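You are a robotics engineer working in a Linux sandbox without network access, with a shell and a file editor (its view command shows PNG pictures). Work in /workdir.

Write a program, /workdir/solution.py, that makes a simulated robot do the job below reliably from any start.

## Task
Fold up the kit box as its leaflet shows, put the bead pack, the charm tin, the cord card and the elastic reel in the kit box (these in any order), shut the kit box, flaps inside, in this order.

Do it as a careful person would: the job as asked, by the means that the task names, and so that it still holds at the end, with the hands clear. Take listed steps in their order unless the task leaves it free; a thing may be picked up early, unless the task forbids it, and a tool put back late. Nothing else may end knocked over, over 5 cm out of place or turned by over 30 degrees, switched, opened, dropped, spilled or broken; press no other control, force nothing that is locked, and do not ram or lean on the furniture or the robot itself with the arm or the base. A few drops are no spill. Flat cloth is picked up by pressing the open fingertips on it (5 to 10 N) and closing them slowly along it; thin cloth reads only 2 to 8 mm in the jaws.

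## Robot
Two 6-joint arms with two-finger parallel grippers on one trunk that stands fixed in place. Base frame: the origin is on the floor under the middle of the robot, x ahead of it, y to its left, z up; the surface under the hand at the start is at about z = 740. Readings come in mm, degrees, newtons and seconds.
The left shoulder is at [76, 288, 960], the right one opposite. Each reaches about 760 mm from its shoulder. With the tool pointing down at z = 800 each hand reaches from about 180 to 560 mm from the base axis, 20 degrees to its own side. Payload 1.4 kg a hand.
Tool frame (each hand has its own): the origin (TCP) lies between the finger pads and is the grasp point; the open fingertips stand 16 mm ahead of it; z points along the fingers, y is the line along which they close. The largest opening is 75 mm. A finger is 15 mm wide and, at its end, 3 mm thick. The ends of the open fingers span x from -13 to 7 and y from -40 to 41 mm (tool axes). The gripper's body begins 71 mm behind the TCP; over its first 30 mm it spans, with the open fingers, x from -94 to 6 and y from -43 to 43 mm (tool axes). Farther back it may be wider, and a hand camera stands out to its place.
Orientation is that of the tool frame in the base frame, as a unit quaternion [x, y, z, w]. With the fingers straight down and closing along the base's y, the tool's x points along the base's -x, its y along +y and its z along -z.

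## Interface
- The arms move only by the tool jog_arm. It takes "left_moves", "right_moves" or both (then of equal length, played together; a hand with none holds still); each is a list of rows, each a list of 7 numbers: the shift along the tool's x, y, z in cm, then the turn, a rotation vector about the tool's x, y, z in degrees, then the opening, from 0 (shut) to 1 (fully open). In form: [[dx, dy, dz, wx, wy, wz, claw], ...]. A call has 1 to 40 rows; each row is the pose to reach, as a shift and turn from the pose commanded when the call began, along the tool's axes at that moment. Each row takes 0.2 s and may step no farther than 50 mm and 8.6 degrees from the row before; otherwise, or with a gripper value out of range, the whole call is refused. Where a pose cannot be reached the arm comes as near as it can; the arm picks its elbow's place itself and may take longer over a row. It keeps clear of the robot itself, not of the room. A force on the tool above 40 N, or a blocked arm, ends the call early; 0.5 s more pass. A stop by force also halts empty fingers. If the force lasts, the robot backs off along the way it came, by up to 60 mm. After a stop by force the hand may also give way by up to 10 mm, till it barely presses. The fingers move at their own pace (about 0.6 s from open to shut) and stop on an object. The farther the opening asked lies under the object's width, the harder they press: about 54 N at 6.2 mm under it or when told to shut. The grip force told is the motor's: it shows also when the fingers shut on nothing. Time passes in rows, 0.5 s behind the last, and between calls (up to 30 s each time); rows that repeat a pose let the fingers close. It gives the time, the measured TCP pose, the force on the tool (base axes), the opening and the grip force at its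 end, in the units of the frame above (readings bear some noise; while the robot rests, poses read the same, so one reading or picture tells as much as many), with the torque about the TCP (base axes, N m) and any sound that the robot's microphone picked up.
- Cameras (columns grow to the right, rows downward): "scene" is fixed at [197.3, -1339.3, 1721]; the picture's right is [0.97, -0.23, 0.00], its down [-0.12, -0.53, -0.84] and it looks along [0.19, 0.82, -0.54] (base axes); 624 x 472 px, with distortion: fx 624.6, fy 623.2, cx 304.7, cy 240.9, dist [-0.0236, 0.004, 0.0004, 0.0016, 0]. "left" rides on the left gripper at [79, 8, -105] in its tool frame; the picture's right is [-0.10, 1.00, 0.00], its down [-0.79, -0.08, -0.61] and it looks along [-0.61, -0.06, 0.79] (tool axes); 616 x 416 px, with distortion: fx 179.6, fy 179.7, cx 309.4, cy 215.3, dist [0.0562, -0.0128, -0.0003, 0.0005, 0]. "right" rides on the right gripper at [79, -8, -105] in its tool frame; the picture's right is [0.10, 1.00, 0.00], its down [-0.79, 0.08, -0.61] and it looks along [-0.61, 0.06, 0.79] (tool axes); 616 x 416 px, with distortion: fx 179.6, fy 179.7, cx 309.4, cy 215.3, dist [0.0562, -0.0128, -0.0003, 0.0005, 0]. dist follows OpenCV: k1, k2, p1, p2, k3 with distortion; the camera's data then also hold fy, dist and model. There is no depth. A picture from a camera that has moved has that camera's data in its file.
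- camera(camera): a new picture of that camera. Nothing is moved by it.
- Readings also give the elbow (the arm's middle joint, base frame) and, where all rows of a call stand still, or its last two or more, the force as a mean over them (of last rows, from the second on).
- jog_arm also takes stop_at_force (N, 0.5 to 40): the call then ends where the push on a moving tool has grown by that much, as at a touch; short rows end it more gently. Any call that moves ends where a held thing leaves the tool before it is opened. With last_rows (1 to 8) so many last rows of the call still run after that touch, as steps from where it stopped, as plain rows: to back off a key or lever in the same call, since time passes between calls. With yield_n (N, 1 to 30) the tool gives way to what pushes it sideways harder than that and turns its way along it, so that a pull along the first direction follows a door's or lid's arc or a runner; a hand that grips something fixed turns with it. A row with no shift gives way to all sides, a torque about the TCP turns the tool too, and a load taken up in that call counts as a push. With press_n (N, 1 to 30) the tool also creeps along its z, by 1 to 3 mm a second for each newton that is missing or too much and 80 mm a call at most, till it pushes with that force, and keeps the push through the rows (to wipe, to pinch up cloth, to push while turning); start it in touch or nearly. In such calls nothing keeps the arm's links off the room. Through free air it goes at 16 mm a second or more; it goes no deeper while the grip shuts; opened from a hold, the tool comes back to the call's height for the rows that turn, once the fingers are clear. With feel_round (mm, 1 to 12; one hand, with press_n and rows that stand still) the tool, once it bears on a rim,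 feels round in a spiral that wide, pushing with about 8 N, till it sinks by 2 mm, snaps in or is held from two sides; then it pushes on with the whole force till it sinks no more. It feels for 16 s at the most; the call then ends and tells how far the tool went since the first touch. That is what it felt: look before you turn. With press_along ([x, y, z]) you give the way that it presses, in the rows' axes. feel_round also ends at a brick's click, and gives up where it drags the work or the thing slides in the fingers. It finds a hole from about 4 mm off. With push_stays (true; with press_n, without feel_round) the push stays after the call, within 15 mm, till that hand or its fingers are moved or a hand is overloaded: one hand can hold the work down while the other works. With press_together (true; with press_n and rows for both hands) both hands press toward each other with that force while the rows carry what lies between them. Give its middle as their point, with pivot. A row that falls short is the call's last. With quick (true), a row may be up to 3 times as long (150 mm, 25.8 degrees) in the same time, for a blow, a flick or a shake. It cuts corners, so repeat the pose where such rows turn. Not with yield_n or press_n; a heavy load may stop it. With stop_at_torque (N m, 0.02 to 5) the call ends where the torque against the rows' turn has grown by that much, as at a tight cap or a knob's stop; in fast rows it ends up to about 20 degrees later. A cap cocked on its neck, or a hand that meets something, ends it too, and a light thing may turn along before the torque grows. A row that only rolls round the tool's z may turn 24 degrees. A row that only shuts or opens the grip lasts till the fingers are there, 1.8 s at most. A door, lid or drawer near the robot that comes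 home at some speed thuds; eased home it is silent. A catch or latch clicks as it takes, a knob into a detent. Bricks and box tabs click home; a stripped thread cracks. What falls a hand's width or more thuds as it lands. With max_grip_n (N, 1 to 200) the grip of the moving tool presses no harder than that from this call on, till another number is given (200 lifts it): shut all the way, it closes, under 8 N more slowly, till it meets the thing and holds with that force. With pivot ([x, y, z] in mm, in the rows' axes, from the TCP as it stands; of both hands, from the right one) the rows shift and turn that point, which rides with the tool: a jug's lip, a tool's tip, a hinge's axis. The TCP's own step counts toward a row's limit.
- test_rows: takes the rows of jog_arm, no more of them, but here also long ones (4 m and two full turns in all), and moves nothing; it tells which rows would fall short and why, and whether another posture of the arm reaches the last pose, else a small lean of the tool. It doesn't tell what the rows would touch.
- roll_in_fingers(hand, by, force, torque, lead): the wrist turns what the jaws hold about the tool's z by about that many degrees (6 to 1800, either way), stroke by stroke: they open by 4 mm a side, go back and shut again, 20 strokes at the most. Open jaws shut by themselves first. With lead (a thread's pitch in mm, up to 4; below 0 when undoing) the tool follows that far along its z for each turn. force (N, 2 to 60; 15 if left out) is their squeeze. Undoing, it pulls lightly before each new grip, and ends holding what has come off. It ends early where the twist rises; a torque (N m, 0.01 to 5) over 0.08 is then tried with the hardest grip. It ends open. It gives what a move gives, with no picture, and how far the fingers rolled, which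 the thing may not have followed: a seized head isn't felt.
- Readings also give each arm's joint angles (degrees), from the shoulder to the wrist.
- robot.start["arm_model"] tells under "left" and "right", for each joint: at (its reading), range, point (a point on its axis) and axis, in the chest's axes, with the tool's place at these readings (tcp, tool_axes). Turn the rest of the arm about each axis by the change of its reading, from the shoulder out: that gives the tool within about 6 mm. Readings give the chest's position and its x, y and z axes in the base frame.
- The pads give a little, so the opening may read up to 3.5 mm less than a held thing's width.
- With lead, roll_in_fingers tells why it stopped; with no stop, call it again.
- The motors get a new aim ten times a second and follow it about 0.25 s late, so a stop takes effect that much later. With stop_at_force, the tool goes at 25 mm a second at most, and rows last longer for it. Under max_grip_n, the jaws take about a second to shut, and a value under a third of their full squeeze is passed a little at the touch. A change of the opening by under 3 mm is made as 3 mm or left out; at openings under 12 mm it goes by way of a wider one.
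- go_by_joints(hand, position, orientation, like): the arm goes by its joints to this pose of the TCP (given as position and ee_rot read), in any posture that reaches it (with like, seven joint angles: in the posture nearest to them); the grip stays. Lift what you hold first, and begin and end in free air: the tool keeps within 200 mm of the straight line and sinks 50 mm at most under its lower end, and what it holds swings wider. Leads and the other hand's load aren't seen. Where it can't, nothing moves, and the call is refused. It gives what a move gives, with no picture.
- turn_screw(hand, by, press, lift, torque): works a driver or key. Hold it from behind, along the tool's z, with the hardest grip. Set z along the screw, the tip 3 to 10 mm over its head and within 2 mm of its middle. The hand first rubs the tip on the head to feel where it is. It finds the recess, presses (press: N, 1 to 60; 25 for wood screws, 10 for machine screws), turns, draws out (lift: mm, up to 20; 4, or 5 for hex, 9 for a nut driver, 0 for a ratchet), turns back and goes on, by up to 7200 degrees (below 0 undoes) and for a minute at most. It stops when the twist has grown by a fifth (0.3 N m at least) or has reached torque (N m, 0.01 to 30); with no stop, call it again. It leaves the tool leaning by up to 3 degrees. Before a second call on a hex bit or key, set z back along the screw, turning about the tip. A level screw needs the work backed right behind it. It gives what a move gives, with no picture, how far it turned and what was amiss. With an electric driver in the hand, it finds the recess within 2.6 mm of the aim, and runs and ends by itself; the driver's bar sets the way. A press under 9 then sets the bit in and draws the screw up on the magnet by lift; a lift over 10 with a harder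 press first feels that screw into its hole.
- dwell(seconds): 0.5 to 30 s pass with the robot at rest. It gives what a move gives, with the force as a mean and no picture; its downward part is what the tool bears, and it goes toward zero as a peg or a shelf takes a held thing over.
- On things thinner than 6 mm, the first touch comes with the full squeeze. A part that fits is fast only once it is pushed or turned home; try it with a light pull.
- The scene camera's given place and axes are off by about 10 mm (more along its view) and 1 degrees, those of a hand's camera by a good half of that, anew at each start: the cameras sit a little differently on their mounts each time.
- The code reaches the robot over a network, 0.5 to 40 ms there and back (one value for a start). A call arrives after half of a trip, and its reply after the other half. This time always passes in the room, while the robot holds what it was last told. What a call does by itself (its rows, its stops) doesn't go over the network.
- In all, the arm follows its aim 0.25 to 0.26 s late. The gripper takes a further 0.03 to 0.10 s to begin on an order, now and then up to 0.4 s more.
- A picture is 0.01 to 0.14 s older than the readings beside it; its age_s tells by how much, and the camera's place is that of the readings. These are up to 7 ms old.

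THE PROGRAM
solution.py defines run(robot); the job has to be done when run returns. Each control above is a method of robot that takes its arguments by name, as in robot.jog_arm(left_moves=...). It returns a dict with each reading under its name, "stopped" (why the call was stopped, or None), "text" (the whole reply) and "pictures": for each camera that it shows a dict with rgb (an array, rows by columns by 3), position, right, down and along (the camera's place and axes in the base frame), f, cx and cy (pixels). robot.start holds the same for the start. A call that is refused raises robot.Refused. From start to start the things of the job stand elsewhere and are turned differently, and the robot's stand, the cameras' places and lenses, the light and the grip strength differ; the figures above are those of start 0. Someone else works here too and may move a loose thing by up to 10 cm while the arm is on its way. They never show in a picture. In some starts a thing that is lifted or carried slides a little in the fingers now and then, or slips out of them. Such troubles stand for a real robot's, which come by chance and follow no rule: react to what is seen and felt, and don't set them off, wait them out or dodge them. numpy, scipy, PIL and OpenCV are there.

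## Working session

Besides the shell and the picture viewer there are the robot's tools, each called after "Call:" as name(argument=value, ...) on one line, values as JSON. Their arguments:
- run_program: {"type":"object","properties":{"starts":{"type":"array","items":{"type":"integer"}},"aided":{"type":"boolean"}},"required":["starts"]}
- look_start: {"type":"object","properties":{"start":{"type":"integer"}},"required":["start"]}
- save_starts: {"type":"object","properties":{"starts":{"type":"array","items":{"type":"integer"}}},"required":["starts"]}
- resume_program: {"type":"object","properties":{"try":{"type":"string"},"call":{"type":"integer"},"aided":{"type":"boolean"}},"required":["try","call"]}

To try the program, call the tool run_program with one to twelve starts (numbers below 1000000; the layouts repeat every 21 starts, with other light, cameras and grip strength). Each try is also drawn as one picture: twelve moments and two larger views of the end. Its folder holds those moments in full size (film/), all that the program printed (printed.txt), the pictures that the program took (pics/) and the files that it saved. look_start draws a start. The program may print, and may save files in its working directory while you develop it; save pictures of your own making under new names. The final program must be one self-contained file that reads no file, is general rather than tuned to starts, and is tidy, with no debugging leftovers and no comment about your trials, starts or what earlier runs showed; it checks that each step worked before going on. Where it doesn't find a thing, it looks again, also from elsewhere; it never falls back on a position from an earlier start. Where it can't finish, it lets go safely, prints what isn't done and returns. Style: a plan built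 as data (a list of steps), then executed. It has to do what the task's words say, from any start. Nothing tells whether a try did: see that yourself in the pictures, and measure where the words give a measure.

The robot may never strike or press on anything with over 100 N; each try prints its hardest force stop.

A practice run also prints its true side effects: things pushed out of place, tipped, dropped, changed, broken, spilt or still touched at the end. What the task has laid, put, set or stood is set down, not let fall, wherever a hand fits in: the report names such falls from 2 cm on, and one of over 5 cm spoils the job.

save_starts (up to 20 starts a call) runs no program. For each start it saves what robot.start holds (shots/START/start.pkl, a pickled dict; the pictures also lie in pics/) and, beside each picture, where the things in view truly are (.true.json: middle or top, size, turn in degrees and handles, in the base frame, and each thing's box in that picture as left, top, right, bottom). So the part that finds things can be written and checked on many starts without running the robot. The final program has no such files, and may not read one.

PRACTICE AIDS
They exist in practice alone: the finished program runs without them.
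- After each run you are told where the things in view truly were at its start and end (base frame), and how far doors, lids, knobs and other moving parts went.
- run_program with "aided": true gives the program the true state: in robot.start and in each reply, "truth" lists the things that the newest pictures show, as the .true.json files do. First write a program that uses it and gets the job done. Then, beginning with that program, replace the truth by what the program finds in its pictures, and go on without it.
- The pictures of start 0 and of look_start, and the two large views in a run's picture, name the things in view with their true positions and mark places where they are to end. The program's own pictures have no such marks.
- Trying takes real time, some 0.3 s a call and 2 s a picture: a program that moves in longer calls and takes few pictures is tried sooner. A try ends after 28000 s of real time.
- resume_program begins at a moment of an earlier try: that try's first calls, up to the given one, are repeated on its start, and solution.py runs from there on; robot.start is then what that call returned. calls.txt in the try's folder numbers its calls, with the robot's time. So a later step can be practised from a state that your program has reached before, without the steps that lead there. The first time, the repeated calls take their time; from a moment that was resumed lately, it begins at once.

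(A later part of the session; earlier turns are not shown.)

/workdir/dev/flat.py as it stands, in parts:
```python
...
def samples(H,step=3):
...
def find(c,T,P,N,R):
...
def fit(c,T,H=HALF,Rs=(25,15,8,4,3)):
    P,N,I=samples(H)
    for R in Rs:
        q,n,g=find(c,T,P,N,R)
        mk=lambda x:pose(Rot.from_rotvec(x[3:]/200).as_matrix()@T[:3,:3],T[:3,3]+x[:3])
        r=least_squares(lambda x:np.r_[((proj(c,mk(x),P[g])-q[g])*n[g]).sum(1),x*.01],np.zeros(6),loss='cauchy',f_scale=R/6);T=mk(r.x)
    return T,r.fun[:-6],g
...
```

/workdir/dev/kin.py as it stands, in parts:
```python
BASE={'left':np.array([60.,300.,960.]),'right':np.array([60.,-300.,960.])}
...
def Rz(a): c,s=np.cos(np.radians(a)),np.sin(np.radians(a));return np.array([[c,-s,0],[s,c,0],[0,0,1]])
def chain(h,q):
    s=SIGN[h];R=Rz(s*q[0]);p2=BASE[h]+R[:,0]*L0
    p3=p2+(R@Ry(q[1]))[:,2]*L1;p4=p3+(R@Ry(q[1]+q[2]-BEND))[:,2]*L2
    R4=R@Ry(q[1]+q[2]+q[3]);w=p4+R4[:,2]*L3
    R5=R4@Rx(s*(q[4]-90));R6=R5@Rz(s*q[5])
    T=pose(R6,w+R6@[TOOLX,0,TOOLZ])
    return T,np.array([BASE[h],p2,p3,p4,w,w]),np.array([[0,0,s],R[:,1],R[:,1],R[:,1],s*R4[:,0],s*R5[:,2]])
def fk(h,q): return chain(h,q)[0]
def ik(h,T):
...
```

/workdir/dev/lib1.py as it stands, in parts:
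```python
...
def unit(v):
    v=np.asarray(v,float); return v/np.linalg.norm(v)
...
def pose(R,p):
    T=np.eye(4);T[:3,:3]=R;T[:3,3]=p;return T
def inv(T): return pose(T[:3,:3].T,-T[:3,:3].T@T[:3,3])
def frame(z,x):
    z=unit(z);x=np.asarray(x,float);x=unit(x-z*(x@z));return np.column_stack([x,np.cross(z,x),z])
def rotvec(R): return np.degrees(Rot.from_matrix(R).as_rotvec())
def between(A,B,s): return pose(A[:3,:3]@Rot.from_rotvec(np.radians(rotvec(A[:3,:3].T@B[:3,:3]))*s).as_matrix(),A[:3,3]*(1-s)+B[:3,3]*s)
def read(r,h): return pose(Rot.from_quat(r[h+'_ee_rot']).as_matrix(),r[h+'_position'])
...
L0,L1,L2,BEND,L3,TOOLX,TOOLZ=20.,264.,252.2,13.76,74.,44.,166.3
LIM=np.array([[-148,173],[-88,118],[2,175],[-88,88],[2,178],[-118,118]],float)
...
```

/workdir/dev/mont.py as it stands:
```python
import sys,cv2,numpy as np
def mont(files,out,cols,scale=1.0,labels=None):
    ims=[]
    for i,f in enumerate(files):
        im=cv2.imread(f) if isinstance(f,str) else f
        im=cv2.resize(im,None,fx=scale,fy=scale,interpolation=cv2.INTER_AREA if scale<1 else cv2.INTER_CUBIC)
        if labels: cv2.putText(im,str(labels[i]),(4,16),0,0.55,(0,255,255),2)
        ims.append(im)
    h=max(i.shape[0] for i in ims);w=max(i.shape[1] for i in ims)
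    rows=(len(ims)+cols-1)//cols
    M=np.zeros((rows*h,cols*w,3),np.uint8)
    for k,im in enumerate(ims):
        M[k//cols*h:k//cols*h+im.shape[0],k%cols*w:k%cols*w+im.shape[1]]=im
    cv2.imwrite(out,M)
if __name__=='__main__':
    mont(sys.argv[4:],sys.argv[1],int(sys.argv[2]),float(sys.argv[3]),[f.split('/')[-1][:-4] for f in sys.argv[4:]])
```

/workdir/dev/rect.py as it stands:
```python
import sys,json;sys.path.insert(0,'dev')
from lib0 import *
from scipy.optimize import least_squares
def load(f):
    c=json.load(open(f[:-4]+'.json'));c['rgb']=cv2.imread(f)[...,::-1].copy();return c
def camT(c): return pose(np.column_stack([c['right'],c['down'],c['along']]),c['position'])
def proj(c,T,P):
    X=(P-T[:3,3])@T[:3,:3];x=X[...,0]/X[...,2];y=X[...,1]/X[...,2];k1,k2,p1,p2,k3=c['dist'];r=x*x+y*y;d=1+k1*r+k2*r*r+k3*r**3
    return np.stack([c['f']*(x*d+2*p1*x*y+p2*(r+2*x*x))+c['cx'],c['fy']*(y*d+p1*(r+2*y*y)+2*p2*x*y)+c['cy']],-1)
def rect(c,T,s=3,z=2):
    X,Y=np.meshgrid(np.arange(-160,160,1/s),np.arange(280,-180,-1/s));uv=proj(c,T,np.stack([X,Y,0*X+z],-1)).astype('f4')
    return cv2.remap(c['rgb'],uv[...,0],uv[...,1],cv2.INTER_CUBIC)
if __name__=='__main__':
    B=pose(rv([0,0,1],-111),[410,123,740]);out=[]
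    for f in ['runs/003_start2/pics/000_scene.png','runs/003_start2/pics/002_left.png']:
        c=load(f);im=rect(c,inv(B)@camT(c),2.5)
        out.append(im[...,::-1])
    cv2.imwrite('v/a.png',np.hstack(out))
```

View /workdir/v/a.png

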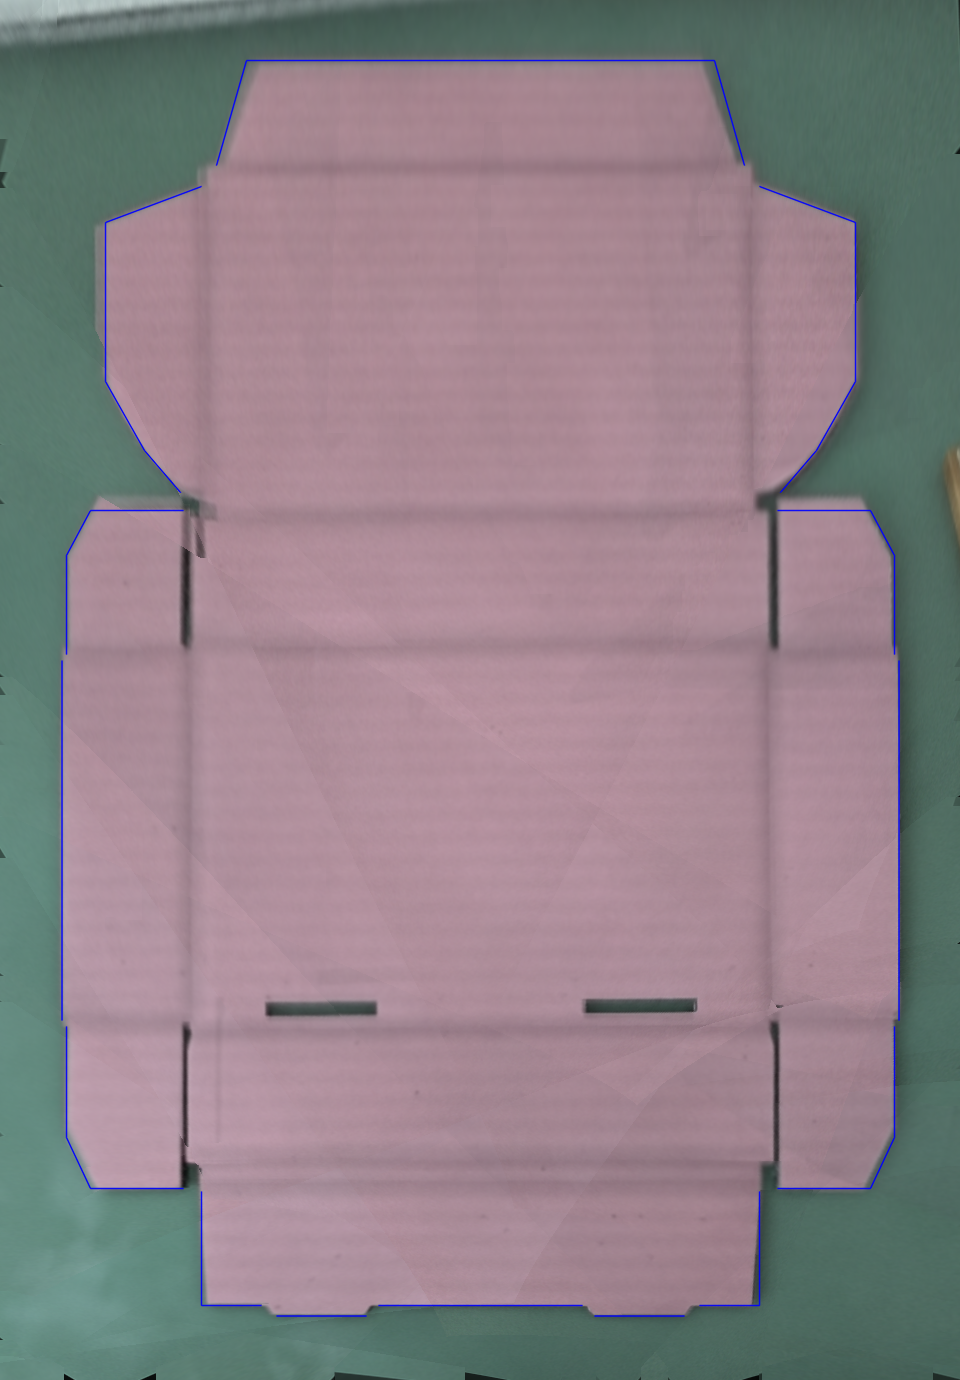

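```bash
cd /workdir; cat > dev/ba.py <<'E'
import sys;sys.path.insert(0,'dev')
from flat import *
L=pickle.load(open('dev/cal19.pkl','rb'));B=pose(Rz(-93),[462,67,740])
del L[7]
H=[[(0,260),(74,260),(88,225)],[(93,218),(125,206),(125,153),(112,130),(100,116)],[(99,114),(128,114),(138,95),(138,62)],[(139.5,60),(139.5,-60)],[(138,-62),(138,-99),(130,-116),(99,-116)],[(93,-117),(91,-155),(73,-155)],[(68,-158.5),(38,-158.5)],[(34,-155),(0,-155)]]
CRE=[((-85,64),(85,64)),((-85,-64),(85,-64)),((-85,107),(85,107)),((-80,225),(80,225)),((96.5,-55),(96.5,55)),((-96.5,-55),(-96.5,55)),((92,120),(92,210)),((-92,120),(-92,210)),((102,61),(135,61)),((-102,61),(-135,61)),((102,-61),(135,-61)),((-102,-61),(-135,-61)),((-85,-107),(85,-107)),((-85,-114),(85,-114))]
X,Y=np.meshgrid(np.arange(-160,160,1/3),np.arange(280,-180,-1/3))
for it in range(6):
    D={}
    for e in L:
        c=e['pic'];T,res,g=fit(c,inv(B)@e['T'],H,(5,3));e['T']=B@T
        P,N,I=samples(H);q,n,g=find(c,T,P,N,5);uv=proj(c,T,P);sc=((proj(c,T,P+N)-uv)*n).sum(1);d=((q-uv)*n).sum(1)/sc
        facing=((T[:3,3]-P)*N).sum(1)/np.abs(T[2,3])
        for i in np.where(g&(sc>0.7))[0]: D.setdefault(I[i],[]).append((abs(P[i,0]),P[i,1],d[i],sc[i],facing[i]))
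    k=0;H2=[]
    for Lq in H:
        lines=[]
        for a,b in zip(Lq,Lq[1:]):
            a=np.array(a,float);b=np.array(b,float);d=unit(b-a);n=np.array([-d[1],d[0]]);A=np.array(D.get(k,[(*a,0,1,0),(*b,0,1,0)]));t=(A[:,:2]-a)@d;l=np.linalg.norm(b-a)
            straight=abs(d).min()<1e-6
            r=least_squares(lambda x:np.r_[(x[0]+x[1]*(t/l-.5)*(not straight)-A[:,2])*A[:,3],x[1]*.3],[0,0],loss='cauchy',f_scale=.5).x
            if it==5: print(k,len(A),np.round(r,2).tolist(),'facing',np.median(A[A[:,4]>.3,2]).round(2),'away',np.median(A[A[:,4]<-.3,2]).round(2))
            lines.append((a+n*(r[0]-r[1]/2),b+n*(r[0]+r[1]/2)) if not straight else (a+n*r[0],b+n*r[0]));k+=1
        V=[lines[0][0]]
        for (a,b),(c_,d) in zip(lines,lines[1:]):
            t=np.linalg.solve(np.column_stack([b-a,c_-d]),c_-a);V.append(a+t[0]*(b-a))
        V.append(lines[-1][1]);H2.append([tuple(v) for v in V])
    H=H2
print([np.round(h,1).tolist() for h in H])
acc=0;W=0
for e in L:
    c=e['pic'];T=inv(B)@e['T'];c.pop('ff');im=rect(c,T,3).astype('f4');Xc=(np.stack([X,Y,0*X],-1)-T[:3,3])@T[:3,:3]
    w=((im.max(-1)>75)&(np.abs(Xc[...,:2]/Xc[...,2:]).max(-1)<1.8)&(Xc[...,2]>0)).astype('u1');w=cv2.morphologyEx(w,cv2.MORPH_CLOSE,np.ones((17,17)));w=cv2.erode(w,np.ones((9,9)))/np.maximum(Xc[...,2],20)**3
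    acc=acc+im*w[...,None];W=W+w
im=acc/(W[...,None]+1e-30);G=im[...,0]
from scipy.ndimage import gaussian_filter1d as gf
for a,b in CRE:
    a=np.array(a,float);b=np.array(b,float);n=np.abs(unit(b-a)[::-1]);s=np.arange(-3.5,3.5,.1);Q=(a+np.linspace(0,1,60)[:,None]*(b-a))[:,None]+s[None,:,None]*n
    v=gf(mc(G,[(280-Q[...,1])*3,(Q[...,0]+160)*3],order=1).mean(0),4);print(a,'%.1f'%s[v.argmin()],end='; ')
pickle.dump(L,open('dev/cal19b.pkl','wb'))
im=im.astype('u1')[...,::-1].copy();cv2.imwrite('dev/template.png',im)
# kinematic error models
for h in BASE:
    E=[e for e in L if e['h']==h]
    def model(x,e,lv):
        q=ik(h,read(e['r'],h));T0,P,A=chain(h,q);M=inv(read(e['r'],h))@camT(e['pic']);qq=q+x[:6]
        if lv>=1:
            com=[(P[1]+P[2])/2,(P[2]+P[3])/2,P[4]+T0[:3,2]*40];ms=[1.2,1.0,1.3]
            tau=np.array([sum(np.cross(c-P[j],[0,0,-m*9.8e-3])@A[j] for k,(c,m) in enumerate(zip(com,ms)) if k+1>=min(j,3)) for j in range(6)]);qq=qq+x[15:21]*tau
        if lv>=2: qq=qq+x[21:27]*(ik(h,e['cmd'])-q)
        if lv>=3: qq=qq+x[27:33]*(q-[30,45,80,30,90,40])/50
        T=fk(h,qq)@M@pose(Rot.from_rotvec(np.radians(x[6:9])).as_matrix(),x[9:12]);return pose(Rz(x[12]),[0,0,0])@T+np.pad(np.array([[x[13]],[x[14]]]),((0,2),(3,0)))
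    for lv in range(4):
        def res(x):
            o=[]
            for e in E:
                T=model(x,e,lv);tip=inv(camT(e['pic']))@read(e['r'],h)@[0,0,16,1];o+=[*((T-e['T'])@tip)[:3],*rotvec(T[:3,:3]@e['T'][:3,:3].T)*2]
            return np.r_[o,x[:12]*.1,x[12:15],x[15:]*.2]
        r=least_squares(res,np.zeros(33));o=r.fun[:len(E)*6].reshape(-1,6);print('\n',h,lv,'rms',np.round(np.sqrt((o**2).mean(0))/[1,1,1,2,2,2],2).tolist(),r.x)
E
python3 dev/ba.py 2>&1 | grep -v -i -E 'warn|ret = |out=out'
```

```text
  return _methods._mean(a, axis=axis, dtype=dtype,
0 2 [0.0, 0.0] facing nan away nan
1 83 [0.08, -0.03] facing nan away 0.02
2 24 [-0.03, 0.06] facing nan away -0.03
3 280 [0.08, 0.0] facing nan away 0.07
4 165 [0.09, 0.01] facing 0.15 away 0.01
5 100 [0.08, -0.23] facing 0.28 away nan
6 64 [-0.11, 0.0] facing nan away -0.09
7 81 [-0.02, -0.01] facing nan away -0.04
8 220 [0.02, 0.0] facing nan away 0.02
9 809 [0.0, 0.0] facing nan away 0.01
10 186 [-0.01, 0.0] facing nan away -0.02
11 119 [-0.01, -0.01] facing nan away 0.03
12 220 [0.03, 0.0] facing 0.15 away -0.06
13 225 [0.01, -0.01] facing nan away 0.11
14 90 [-0.05, 0.0] facing nan away -0.0
15 138 [-0.04, 0.0] facing nan away -0.0
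16 158 [-0.04, 0.0] facing nan away -0.03
[[[0.0, 260.0], [74.5, 260.0], [86.9, 224.5]], [[93.2, 218.7], [126.1, 206.2], [126.1, 152.9], [113.4, 129.9], [99.2, 116.6]], [[99.0, 113.8], [127.0, 113.8], [137.4, 93.7], [137.4, 62.0]], [[139.6, 60.0], [139.6, -60.0]], [[137.8, -62.0], [137.8, -96.2], [127.8, -116.3], [99.0, -116.3]], [[93.5, -117.0], [90.9, -154.9], [73.0, -154.9]], [[68.0, -157.8], [38.0, -157.8]], [[34.0, -154.7], [0.0, -154.7]]]
[-85.  64.] 1.5; [-85. -64.] 0.5; [-85. 107.] 1.8; [-80. 225.] -0.5; [ 96.5 -55. ] -1.0; [-96.5 -55. ] -0.7; [ 92. 120.] -1.4; [-92. 120.] -0.1; [102.  61.] 0.9; [-102.   61.] 1.0; [102. -61.] 0.6; [-102.  -61.] 1.4; [ -85. -107.] 0.0; [ -85. -114.] 0.1; 
 left 0 rms [0.75, 0.8, 0.75, 0.25, 0.24, 0.16] [-2.1 -0.3  1.3  1.1  1.6  0.7  0.4  0.7 -0.6  0.2  2.5 -7.6 -2.2  0.3 -0.5  0.   0.   0.   0.   0.   0.   0.   0.   0.   0.   0.   0.   0.   0.   0.   0.   0.   0. ]

 left 1 rms [0.8, 0.8, 0.71, 0.25, 0.2, 0.16] [-2.2 -0.6  1.   1.2  1.5  0.6  0.3  0.7 -0.6  0.1  2.  -7.  -2.2  0.3 -0.5 -0.   0.   0.1  0.2  0.2  0.   0.   0.   0.   0.   0.   0.   0.   0.   0.   0.   0.   0. ]

 left 2 rms [0.69, 0.74, 0.49, 0.25, 0.24, 0.17] [-2.1 -0.6  1.7  1.2  1.6  0.9  0.4  0.5 -0.3  0.3  2.3 -6.9 -2.1  0.3 -0.6 -0.   0.  -0.1  0.1  0.1  0.  -0.4 -0.2 -0.1 -0.1 -0.1  0.1  0.   0.   0.   0.   0.   0. ]

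 left 3 rms [0.49, 0.77, 0.39, 0.25, 0.25, 0.17] [-1.5 -1.6 -1.2  2.   1.5  0.9  0.3  0.5 -0.2  0.4  2.6 -6.5 -1.4  0.2 -0.3 -0.   0.2  0.2 -0.6 -0.1  0.  -0.5 -0.1  0.   0.1 -0.1 -0.5 -0.4 -0.3  0.9 -0.1 -0.2  0.6]

 right 0 rms [1.69, 1.4, 0.55, 0.38, 0.19, 0.19] [-3.2  0.8 -0.5  5.2  1.3  3.2 -0.2  1.6 -1.2  2.9 -2.1  5.3  3.3  1.3 -2.7  0.   0.   0.   0.   0.   0.   0.   0.   0.   0.   0.   0.   0.   0.   0.   0.   0.   0. ]

 right 1 rms [1.63, 1.36, 0.59, 0.38, 0.24, 0.2] [-3.1 -0.   0.9  5.   1.2  3.2 -0.2  1.6 -1.2  3.1 -3.7  6.9  3.1  1.3 -2.7  0.   0.1 -0.4  0.9  1.   0.   0.   0.   0.   0.   0.   0.   0.   0.   0.   0.   0.   0. ]

 right 2 rms [1.59, 1.18, 0.48, 0.33, 0.27, 0.21] [-3.  -0.1  0.8  5.3  1.2  3.5 -0.2  1.8 -1.4  3.  -2.9  6.7  3.   1.2 -2.6  0.   0.1 -0.4  0.5  0.4  0.  -0.6 -0.1 -0.1 -0.1 -0.2  0.3  0.   0.   0.   0.   0.   0. ]

 right 3 rms [1.33, 0.93, 0.72, 0.41, 0.29, 0.16] [-3.1 -0.4  2.6  3.5  1.1  3.6 -0.3  1.9 -1.7  3.  -2.   4.7  3.1  1.2 -2.2  0.   0.1 -0.7  2.5 -0.5 -0.  -0.7 -0.1 -0.2 -0.3 -0.2  0.  -0.   0.6  1.   2.9 -0.   0.2]
```

```bash
cd /workdir
cat > dev/t.py <<'E'
import sys;sys.path.insert(0,'dev')
from flat import *
L=pickle.load(open('dev/cal19b.pkl','rb'))
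X=[];Y=[]
for e in L:
    h=e['h'];q=ik(h,read(e['r'],h));T,P,A=chain(h,q);F=np.array(e['r'][h+'_mean force']);M=np.array(e['r'][h+'_torque'])
    Y.append([A[j]@(np.cross((T[:3,3]-P[j])/1000,F)+M) for j in range(6)]);X.append(np.radians(q-ik(h,e['cmd'])))
X=np.array(X);Y=np.array(Y)
for j in range(6): k=X[:,j]@Y[:,j]/(X[:,j]@X[:,j]);print(j,round(k,1),np.corrcoef(X[:,j],Y[:,j])[0,1].round(2),np.round(np.sort(np.abs(Y[:,j]))[[3,13,20,-1]],2).tolist())
ims=[]
for e in [L[0],L[2],L[1],L[14],L[15],L[13]]:
    c=e['pic'];h=e['h'];T=read(e['r'],h);g=e['r'][h+'_finger_gap'];im=cv2.resize(c['rgb'][150:310,170:450,::-1],None,fx=2.2,fy=2.2,interpolation=cv2.INTER_CUBIC);im=(255*(im/255.)**.6).astype('u1')
    for s in(1,-1):
        for x in(7,-8):
            uv=proj(c,camT(c),(T@[x,s*g/2,16,1])[:3]);cv2.circle(im,tuple(int(v) for v in(uv-[170,150]+.5)*2.2),2,(0,0,255),-1)
    ims.append(im)
from mont import mont;mont(ims,'v/a.png',3)
E
python3 dev/t.py
```

```text
0 89.1 0.6 [0.09, 0.25, 0.54, 2.02]
1 -31.7 -0.59 [0.29, 0.6, 0.95, 2.06]
2 112.5 0.76 [0.42, 1.71, 2.16, 3.34]
3 -72.2 -0.57 [0.27, 1.15, 1.62, 3.1]
4 -3.8 -0.17 [0.04, 0.12, 0.21, 0.57]
5 -0.8 -0.02 [0.03, 0.15, 0.27, 0.53]
```

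View /workdir/v/a.png

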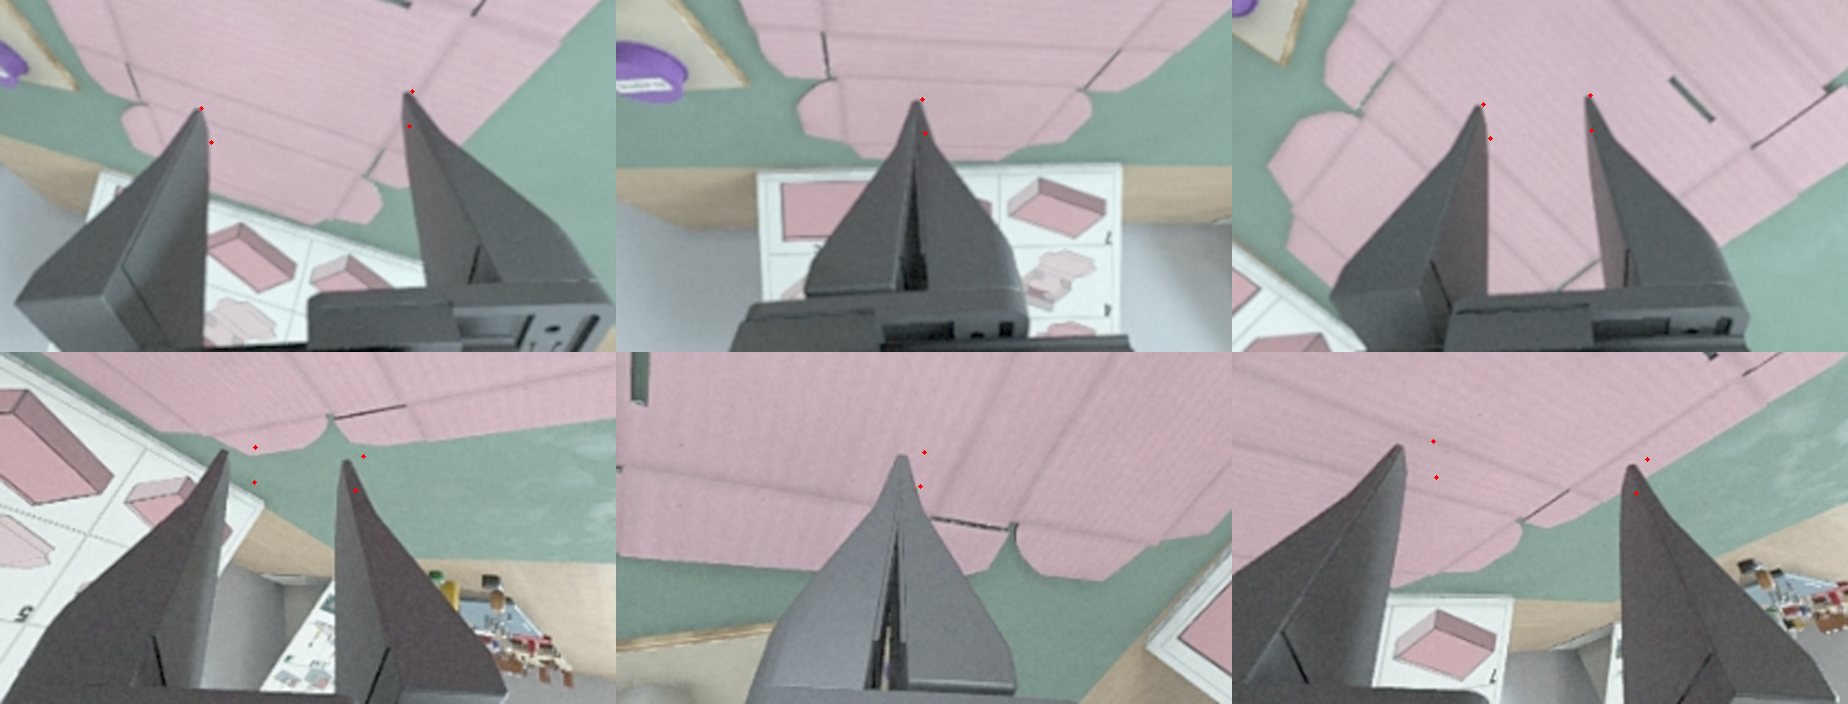

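```bash
cd /workdir; cat > dev/t.py <<'E'
import sys;sys.path.insert(0,'dev')
from flat import *
def apex(c,uv):
    x0,y0=int(uv[0])-22,int(uv[1])-20;w=cv2.resize(c['rgb'][y0:y0+50,x0:x0+45],None,fx=4,fy=4,interpolation=cv2.INTER_CUBIC).astype('f4')
    w=cv2.GaussianBlur(w,(0,0),1.5);G=w[...,1];bg=np.median(G[:30]);low=np.percentile(G[-40:],15)
    m=(G<(bg+low)/2).astype('u1');m=cv2.morphologyEx(m,cv2.MORPH_OPEN,np.ones((7,7)));n,l,st,_=cv2.connectedComponentsWithStats(m)
    if n<2 or bg-low<25: return None
    k=1+st[1:,4].argmax();ys,xs=np.where(l==k);t=ys.min()
    if t<4: return None
    return np.array([x0+(xs[ys<t+10].mean()+.5)/4-.5,y0+(t)/4-.5])
O=[]
for i in range(20):
    d=pickle.load(open(f'shots/{i}/start.pkl','rb'))
    for h in BASE:
        c=d['pictures'][h];T=inv(read(d,h))@camT(c);o=[]
        for s in(-1,1):
            uv=proj(c,T,np.array([7,s*39,16.]));a=apex(c,uv);o+=[np.nan]*2 if a is None else list((a-uv)/c['f']*140)
        O.append(o)
O=np.array(O);print(np.nanmedian(O,0),np.nanstd(O,0),np.isnan(O).sum(0),np.nanmedian(O[:,2]-O[:,0]),np.nanstd(O[:,2]-O[:,0]))
L=pickle.load(open('dev/cal19b.pkl','rb'))
M={h:inv(read(e['r'],h))@camT(e['pic']) for e in L for h in[e['h']]};print({h:np.round(m,3).tolist() for h,m in M.items()})
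for e in L:
    g=e['r'][e['h']+'_finger_gap'];e['ap']=[(s,apex(e['pic'],proj(e['pic'],M[e['h']],np.array([7,s*39,16.])))) for s in(-1,1)] if g>70 else []
B=pose(Rz(-93),[462,67,740])
def res(x,w):
    o=[];o2=[]
    for e in L:
        h=e['h'];y=x[:12] if h=='left' else x[12:24];C=M[h]@pose(Rot.from_rotvec(np.radians(y[6:9])).as_matrix(),y[9:12])
        T=fk(h,ik(h,read(e['r'],h))+y[:6])@C;U=pose(Rz(-93+x[24]),[462+x[25],67+x[26],740])@inv(B)@e['T'];tip=inv(M[h])@[0,0,16,1]
        o+=[*((T-U)@tip)[:3],*rotvec(T[:3,:3]@U[:3,:3].T)*3]
        for s,a in e['ap']:
            if a is not None: o2+=list(proj(e['pic'],C,np.array([7+x[27],s*(39+x[28]),16+x[29]]))-a)
    return np.r_[o,np.array(o2)*w,x[:24]*.1,x[24:27]*[3,2,2]*.02,x[27:]*[.3,1,.3]]
for w in(0,1):
    r=least_squares(res,np.zeros(30),args=(w,),loss='soft_l1');print(np.round(r.x,2).tolist());print(np.round(np.sqrt((r.fun[:27*6].reshape(-1,6)**2).mean(0)),2).tolist());print(res(r.x,1)[27*6:-30].reshape(-1,2).T)
E
python3 dev/t.py
```

```text
[-1.6 -1.5  0.3  0.9] [7.6 5.  3.8 3.3] [8 8 3 3] 0.32036005528543043 7.847914341803696
{'left': [[-0.097, -0.788, -0.609, 79.704], [0.995, -0.076, -0.06, 7.395], [0.001, -0.612, 0.791, -104.789], [0.0, 0.0, 0.0, 1.0]], 'right': [[0.099, -0.787, -0.609, 79.513], [0.995, 0.078, 0.06, -7.574], [-0.0, -0.612, 0.791, -103.415], [0.0, 0.0, 0.0, 1.0]]}
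[1.07, -0.57, 1.67, 1.1, 1.72, 0.23, 0.47, 0.71, -0.78, 0.33, 3.22, -6.97, -0.12, 0.98, -0.69, 5.11, 1.48, 3.88, -0.23, 1.21, -0.95, 2.39, -1.71, 4.58, -1.31, -16.28, -2.78, 0.0, 0.0, 0.0]
[0.98, 1.0, 0.68, 0.67, 0.67, 0.5]
[[ 0.8  0.   0.9  0.2  0.7  0.2  0.6  0.   0.7  0.1  4.9  2.5  4.7  3.   4.7  2.7  1.3  2.9  4.6  2.8]
 [-2.6 -1.5 -2.6 -1.5 -2.6 -1.5 -2.6 -1.5 -2.6 -1.5 -0.8  0.9 -1.3  0.4 -1.   0.6 -0.8  0.6 -0.8  0.6]]
[1.08, -0.49, 1.51, 1.13, 1.72, 1.03, 0.48, 0.3, -0.18, 1.69, 2.75, -7.14, -0.25, 0.87, -0.25, 4.8, 1.42, 2.29, -0.24, 0.36, 0.14, 6.66, -0.69, 4.54, -1.23, -16.0, -3.41, -0.64, 0.29, -1.06]
[1.12, 1.03, 0.62, 0.7, 0.65, 0.51]
[[-0.  -0.   0.   0.1 -0.2  0.1 -0.2 -0.  -0.1  0.   0.8 -0.1  0.6  0.3  0.6  0.1 -2.7  0.2  0.5  0.1]
 [-0.1 -0.  -0.1 -0.  -0.1 -0.  -0.1 -0.  -0.1 -0.   0.5  0.1  0.  -0.4  0.3 -0.2  0.5 -0.2  0.5 -0.2]]
```

```bash
cd /workdir; sed -i '/^def res/,$d' dev/t.py; sed -i '/^O=\[\]/,/^O=np.array/d' dev/t.py; cat >> dev/t.py <<'E'
for h in BASE:
  E=[e for e in L if e['h']==h]
  for e in E:
    D=e['T']@inv(M[h]);R=read(e['r'],h);q=ik(h,R);print(q,'dpos',(D-R)[:3,3],'dq',ik(h,D)-q)
  for mode in ['q','q+base','q+baserot','q+tool','q+len','q+grav']:
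    def res(x,w=1):
        o=[];o2=[]
        for e in E:
            C=M[h]@pose(Rot.from_rotvec(np.radians(x[6:9])).as_matrix(),x[9:12]);q=ik(h,read(e['r'],h))
            import lib1
            if mode=='q+len': lib1.L1,lib1.L2,lib1.L3=np.array([264,252.2,74])+x[12:15]
            if mode=='q+grav':
                T0,P,A=chain(h,q);com=[(P[1]+P[2])/2,(P[2]+P[3])/2,P[4]+T0[:3,2]*40];ms=[1.2,1.0,1.3]
                tau=np.array([sum(np.cross(c-P[j],[0,0,-m*9.8e-3])@A[j] for k,(c,m) in enumerate(zip(com,ms)) if k+1>=min(j,3)) for j in range(6)]);q[1:4]+=x[12:15]*tau[1:4]
            T=fk(h,q+x[:6]);lib1.L1,lib1.L2,lib1.L3=264,252.2,74
            if mode=='q+base':T[:3,3]+=x[12:15]
            if mode=='q+baserot':T=pose(np.eye(3),BASE[h])@pose(Rot.from_rotvec(np.radians(x[12:15])).as_matrix(),[0,0,0])@pose(np.eye(3),-BASE[h])@T
            if mode=='q+tool':T=T@pose(np.eye(3),x[12:15])
            T=T@C;U=e['T'];tip=inv(M[h])@[0,0,16,1]
            o+=[*((T-U)@tip)[:3],*rotvec(T[:3,:3]@U[:3,:3].T)*3]
            for s,a in e['ap']:
                if a is not None: o2+=list(proj(e['pic'],C,np.array([6.5,s*39.2,15]))-a)
        return np.r_[o,np.array(o2)*w,x[:12]*.1,x[12:]*.02]
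    r=least_squares(res,np.zeros(15),loss='soft_l1');print(h,mode,r.x,np.round(np.sqrt((r.fun[:len(E)*6].reshape(-1,6)**2).mean(0)),2).tolist())
E
python3 dev/t.py
```

```text
{'left': [[-0.097, -0.788, -0.609, 79.704], [0.995, -0.076, -0.06, 7.395], [0.001, -0.612, 0.791, -104.789], [0.0, 0.0, 0.0, 1.0]], 'right': [[0.099, -0.787, -0.609, 79.513], [0.995, 0.078, 0.06, -7.574], [-0.0, -0.612, 0.791, -103.415], [0.0, 0.0, 0.0, 1.0]]}
[ 23.1  19.5 120.1  12.9  84.9  36.8] dpos [-3.7  8.  -0.9] dq [-0.3 -0.  -0.8  3.3  1.6  1.1]
[18.6 46.2 73.6 58.1 66.1 61.2] dpos [-0.6  7.1  2.2] dq [-0.6  0.8 -2.2  3.7  1.   0.8]
[ 40.2  37.5  84.9  35.8 109.   44.9] dpos [ 1.3  8.8 -1.1] dq [-0.5  1.4 -2.6  4.   1.4  1.2]
[13.7 51.5 64.7 46.6 63.6 39.2] dpos [ 0.5  6.  -1.5] dq [-0.4  2.2 -4.5  5.2  1.4  1. ]
[23.5 55.1 56.1 77.7 74.8 14.3] dpos [2.7 7.  6. ] dq [-0.3  2.3 -5.4  5.1  2.2  1.2]
[17.8 38.6 92.7 29.9 71.3 78.8] dpos [-2.   5.4 -1.5] dq [-0.2  0.5 -1.6  3.6  1.2  1.4]
[ 5.9 71.8 36.4 75.2 58.4 66.5] dpos [1. 2. 2.] dq [  0.1   7.5 -15.9  11.    1.5   1.5]
[ 25.4  17.  119.4  14.7  87.9  45.8] dpos [-3.7  7.9 -2.5] dq [-0.3  0.1 -0.6  2.9  1.5  1.3]
[ 29.4  31.9 102.7  28.4 109.5  56. ] dpos [-3.   6.2  1.8] dq [-0.1  0.4 -1.4  3.5  1.3  1.7]
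[ 22.7  29.9 120.7  -4.1  71.3  81.9] dpos [-2.3  6.  -3.9] dq [-0.2 -0.1 -0.4  2.9  1.3  1.2]
[ 31.6  29.7 108.7  12.9  76.   21.5] dpos [ 0.2 11.3 -3. ] dq [-0.8  0.5 -1.3  3.6  1.5  0.5]
[ 27.7  30.1 110.2  14.3  98.   83.5] dpos [-3.5  3.6 -1. ] dq [ 0.3  0.2 -1.3  3.5  1.3  1.8]
[ 39.   24.6 112.8   6.1  91.4  -6.1] dpos [ 0.5 13.  -3. ] dq [-0.9  0.4 -1.1  3.5  1.3  0.2]
left q [-0.3  1.4 -1.7  2.2  1.4  0.9  0.5  0.6  0.   0.7  2.4 -7.   0.   0.   0. ] [2.89, 2.28, 1.32, 0.64, 0.78, 0.61]
left q+base [-0.2 -0.3  1.6  0.9  1.7  1.   0.4  0.3 -0.2  1.7  2.4 -6.9 11.1 -4.9  1.7] [0.68, 0.79, 0.68, 0.57, 0.8, 0.48]
left q+baserot [-0.   2.9 -1.6  1.9  0.9  1.   0.6  0.7 -0.1  0.6  2.7 -6.7 -0.  -1.6  0.3] [2.65, 1.78, 1.13, 0.82, 0.89, 0.61]
left q+tool [-0.5  1.2 -1.6  2.2  1.5  0.6  0.6  0.6 -0.1  0.7  2.8 -7.   1.1 -1.1  1.6] [3.1, 2.06, 1.03, 0.58, 0.83, 0.67]
left q+len [-0.2  0.3  0.1  1.7  1.7  0.8  0.5  0.5 -0.3  1.3  2.3 -6.5  4.1  5.7  0.2] [1.0, 1.81, 0.96, 0.55, 0.78, 0.53]
left q+grav [-0.3  2.3 -3.4  1.8  1.5  0.8  0.5  0.7 -0.2  0.7  2.7 -6.7 -0.1  0.4  0.9] [2.27, 1.95, 0.82, 0.61, 1.15, 0.66]
[36.9 50.6 70.1 32.4 75.9  3.8] dpos [  2.1  -3.9 -11.6] dq [-0.3  6.  -9.9  9.4  0.9  0.8]
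[ 40.6  55.8  55.2  32.2  90.3 -14.4] dpos [  2.2  -6.2 -18.4] dq [ -0.8   6.9 -11.1   9.3  -0.5   0.6]
[ 32.9  45.1  88.1  26.9  90.8 107.4] dpos [ 14.8  -9.7 -15. ] dq [ -1.3   6.2 -10.    9.1   1.3   0.2]
[30.  71.8 36.2 51.  72.7 68.3] dpos [  7.8  -3.8 -14.7] dq [ -0.4  12.1 -35.1  28.5   1.2   0.9]
[ 31.1  49.7  69.6  33.8 100.1  69.5] dpos [ 14.1  -6.  -14.7] dq [ -1.1   8.1 -13.5  10.    0.6   0.4]
[35.9 46.4 71.6 38.4 81.8 37.4] dpos [  7.5  -3.  -12.1] dq [ -0.4   7.  -11.1   9.4   1.3   0.8]
[26.5 53.2 66.1 38.2 91.6 79.1] dpos [ 13.   -3.5 -13.8] dq [ -0.7   9.2 -15.9  11.6   0.8   0.5]
[45.  52.7 71.  24.8 92.1 30.4] dpos [  6.7  -6.  -14.9] dq [-0.8  5.9 -9.5  8.6  0.5  0.4]
[24.5 48.1 84.5 34.1 73.4 85.7] dpos [ 12.8  -4.1 -13.2] dq [ -0.6   7.2 -11.9  10.4   1.5   0.7]
[ 42.1  37.3 107.9   4.4  95.1 107.7] dpos [ 16.1 -13.8 -16.9] dq [-2.3  4.  -5.4  5.8  0.2 -0.6]
[ 31.4  25.8 110.6  19.6  81.2  92. ] dpos [ 13.6  -7.3 -15. ] dq [-1.3  5.4 -6.9  6.7  1.   0.1]
[21.9 53.1 75.  24.8 66.7 54.2] dpos [ 12.1   2.8 -12.5] dq [ -0.    8.  -14.2  11.4   0.9   1.2]
[ 51.9  42.9  84.2  28.6 106.9 -16.5] dpos [  2.6 -10.7 -14.9] dq [-0.9  4.  -4.5  5.3  0.5  0.3]
[ 47.7  56.2  51.5  49.4 101.2  88.1] dpos [ 12.8 -11.3 -13.4] dq [ -1.5   6.8 -11.3   8.5   0.7  -0.2]
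right q [-1.1  3.9 -5.9  6.9  0.8  0.6  0.1  0.2 -0.2  7.3 -0.2  6.1  0.   0.   0. ] [2.43, 4.53, 1.31, 1.6, 1.35, 0.83]
right q+base [ 1.   0.6 -0.5  5.2  1.4  2.3 -0.2  0.3  0.1  6.7 -0.8  4.6 23.8 -4.9 -2.5] [1.38, 1.19, 0.5, 0.81, 0.47, 0.51]
right q+baserot [-0.   4.3 -5.9  6.9  0.6  0.7  0.1  0.2 -0.2  7.3 -0.2  6.1  0.1 -0.5 -1. ] [2.45, 4.37, 1.33, 1.69, 1.34, 0.81]
right q+tool [-1.1  2.7 -5.4  7.5  0.9  0.6  0.1  0.2 -0.1  7.2  0.   5.2  0.3  0.9  8.1] [2.68, 3.98, 0.88, 1.59, 1.3, 0.84]
right q+len [-1.1  2.3 -2.6  5.7  0.9  0.7 -0.2  0.6 -0.1  6.3 -0.8  4.4  5.7  7.  -0.6] [1.4, 3.67, 1.02, 1.53, 0.96, 0.61]
right q+grav [-1.1  4.7 -3.9  6.6  0.9  0.7  0.2  0.4 -0.2  6.9  0.   5.4 -0.1 -0.5  0.7] [1.92, 4.22, 1.29, 1.63, 1.39, 0.82]
```

```bash
cd /workdir
cat > dev/rig2.py <<'E'
CAL={'left':([-0.2,-0.3,1.6,0.9,1.7,1.0],[11.1,-4.9,1.7]),'right':([1.0,0.6,-0.5,5.2,1.4,2.3],[23.8,-4.9,-2.5])}
BAND=np.array([.22,.8,.55,.4,.5,.35]);KP=np.array([80,80,80,40,10,10.])
HANDS=('left','right')
def hand(tip,z,x,y=0,xo=0):
    R=frame(z,x);return pose(R,np.asarray(tip,float)-R@[xo,y,15.5])
class Rig2:
    def __init__(s,robot):
        s.robot=robot;s.r=robot.start;s.cmd={h:read(s.r,h) for h in HANDS};s.claw={h:min(1,s.r[h+'_finger_gap']/75) for h in HANDS}
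        s.B=pose(Rz(-93),[462,67,740]);s.aim={h:s.true(h) for h in HANDS};s.lean={h:np.zeros(6) for h in HANDS};s.F={h:np.zeros(3) for h in HANDS};s.ang={};s.off={h:np.zeros(6) for h in HANDS}
        s.see()
    def see(s):
        for t in s.r.get('truth',[]):
            if 'now' in t: s.ang[t['name'][8:]]=t['now']
            if t['name']=='kit box': s.box=t
    def q(s,h): return ik(h,read(s.r,h))
    def true(s,h):
        T=fk(h,s.q(h)+CAL[h][0]);T[:3,3]+=CAL[h][1];return T
    def toq(s,h,T):
        T=T.copy();T[:3,3]-=CAL[h][1];return ik(h,T)-CAL[h][0]
    def ff(s,h,q,F):
        T,P,A=chain(h,q);tip=(T@[0,0,15,1])[:3];return np.degrees((np.cross((tip-P)/1000,F)*A).sum(1)/KP)
    def go(s,mm=30,deg=6,claw={},F={},opt={},hold=0,**goals):
        """goals: box-frame poses or lists; F: force the hand exerts, box frame"""
        goals={h:[s.B@T for T in (G if isinstance(G,list) else [G])] for h,G in goals.items()};m=max(map(len,goals.values()))
        goals={h:[s.aim[h]]+G+G[-1:]*(m-len(G)) for h,G in goals.items()};P={h:[] for h in goals}
        for k in range(m):
            n=1
            for h,G in goals.items():
                D=inv(G[k])@G[k+1];n=max(n,int(np.ceil(max(np.linalg.norm(D[:3,3])/mm,np.linalg.norm(rotvec(D[:3,:3]))/deg))))
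            for h,G in goals.items(): P[h]+=[between(G[k],G[k+1],(i+1)/n) for i in range(n)]
        Q={}
        for h in P:
            P[h]+=P[h][-1:]*hold;prev=s.toq(h,s.aim[h]);Q[h]=[];F1=s.B[:3,:3]@F.get(h,np.zeros(3))
            for i,T in enumerate(P[h]):
                q=s.toq(h,T);sl=np.minimum(q-LIM[:,0],LIM[:,1]-q);sl[2]=q[2]-BEND-8
                if sl.min()<0: raise Exception(f'unreachable {h} {q}')
                s.lean[h]=np.clip(s.lean[h]+(q-prev)/.25,-1,1);prev=q;w=min(1,(i+1)/2)
                Q[h].append(q+s.lean[h]*BAND+s.ff(h,q,F1*w+s.F[h]*(1-w)))
            s.aim[h]=P[h][-1];s.F[h]=F1
        s.claw.update(claw);return s.play(Q,opt)
    def play(s,Q,opt={}):
        s.qc=getattr(s,'qc',{});P={h:[fk(h,q) for q in L] for h,L in Q.items()};prev=dict(s.cmd);R={h:[] for h in P}
        for i in range(len(next(iter(P.values())))):
            n=1
            for h in P:
                D=inv(prev[h])@P[h][i];n=max(n,int(np.ceil(max(np.linalg.norm(D[:3,3])/48,np.linalg.norm(rotvec(D[:3,:3]))/8.4))))
            for h in P: R[h]+=[between(prev[h],P[h][i],(k+1)/n) for k in range(n)];prev[h]=P[h][i];s.qc[h]=Q[h][-1]
        for a in range(0,len(R[h]),40):
            kw={}
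            for h,L in R.items():
                I=inv(s.cmd[h]);kw[h+'_moves']=[[*map(float,(I@T)[:3,3]/10),*map(float,rotvec((I@T)[:3,:3])),float(s.claw[h])] for T in L[a:a+40]];s.cmd[h]=L[a:a+40][-1]
            s.r=s.robot.jog_arm(**kw,**opt);s.see()
            extra=[l for l in s.r['text'].split('\n') if not l.startswith(('left_','right_','chest','clock','left joints','right joints'))]
            if extra: print('  !!',extra)
            if s.r['stopped'] or any('short' in l for l in extra):
                for h in R: s.cmd[h]=read(s.r,h);s.aim[h]=s.true(h);s.F[h]=np.zeros(3)
                break
        return s.r
    def settle(s,*hs,n=2):
        for _ in range(n):
            Q={}
            for h in hs:
                t=s.toq(h,s.aim[h]);e=t-s.q(h);d=s.qc[h]-s.q(h);same=(e*d>0)&(abs(d)>BAND*.5)
                Q[h]=[np.where(abs(e)<.08,s.qc[h],np.where(same,s.qc[h]+e,t+np.sign(e)*BAND*.9))]
            s.play(Q)
    def show(s,tag,*hs):
        o=f'{tag} t{s.r["clock"]:.0f}'
        for h in hs:
            T=inv(s.B)@s.true(h);A=inv(s.B)@s.aim[h];tp=lambda T:(T@[0,0,15.5,1])[:3]
            o+=f' {h[0]} tip {tp(T)} e {tp(T)-tp(A)} F {s.B[:3,:3].T@s.r[h+"_wrist_force"]} g {s.r[h+"_finger_gap"]:.0f}'
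        ab=lambda k:''.join(w[0] for w in k.split())
        b=s.box;print(o,'|',' '.join(f'{ab(k)}={v:.0f}' for k,v in s.ang.items() if abs(v)>.9),'|',(inv(s.B)@[*b['centre'],1])[:3],b['yaw'],b['tilt'] or '')
    def pic(s,*cs):
        for c in cs: r=s.robot.camera(camera=c);k=s.r;s.r=r;s.see();s.r=k
def lean(deg,az):
    "tool z pointing down, the hand leaning toward azimuth az (box frame)"
    return Rz(az)@[-np.sin(np.radians(deg)),0,-np.cos(np.radians(deg))]
E
cat > dev/e3.py <<'E'
def run(robot):
    g=Rig2(robot);X=[0,-1,0]
    H=lambda z:hand([50,0,z],lean(25,0),X);Lh=lambda x,z:hand([x,0,z],lean(30,180),X)
    g.go(left=Lh(-150,80),right=H(80),claw=dict(left=0,right=0));g.show('above','left','right')
    g.go(left=Lh(-150,15),right=H(15));g.show('near','left','right');g.settle('left','right',n=1);g.show('s1','left','right');g.settle('left','right',n=1);g.show('s2','left','right')
    for f in(0,4,8,12): g.go(right=H(2),F=dict(right=[0,0,-f]),mm=5);g.show(f'press{f}','right')
    g.go(left=Lh(-150,0),F=dict(left=[0,0,-3]),mm=5);g.show('down','left');g.pic('left')
    g.go(left=Lh(-142,0),F=dict(left=[4,0,-2]),mm=3,hold=1);g.show('in','left');g.pic('left')
    arc=lambda a,r:Lh(-96.5-r*np.cos(np.radians(a))-2,1+r*np.sin(np.radians(a)))
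    for a in(10,20,35,50): g.go(left=arc(a,43),F=dict(left=[3,0,0]),mm=3);g.show(f'arc{a}','left')
    g.pic('left','scene')
    for top in(90,110,130,150,170):
        g.go(left=[arc(a,35) for a in range(60,top+1,10)],mm=6,hold=1);g.show(f'fold{top}','left')
        g.go(left=[arc(a,37) for a in range(top,20,-20)],mm=15);g.show(f'  back','left')
    g.r=robot.dwell(seconds=20);g.see();g.show('wait');g.pic('left','right','scene')
E
cat dev/lib1.py dev/rig2.py dev/e3.py > solution.py
```

```text
(no output)
```

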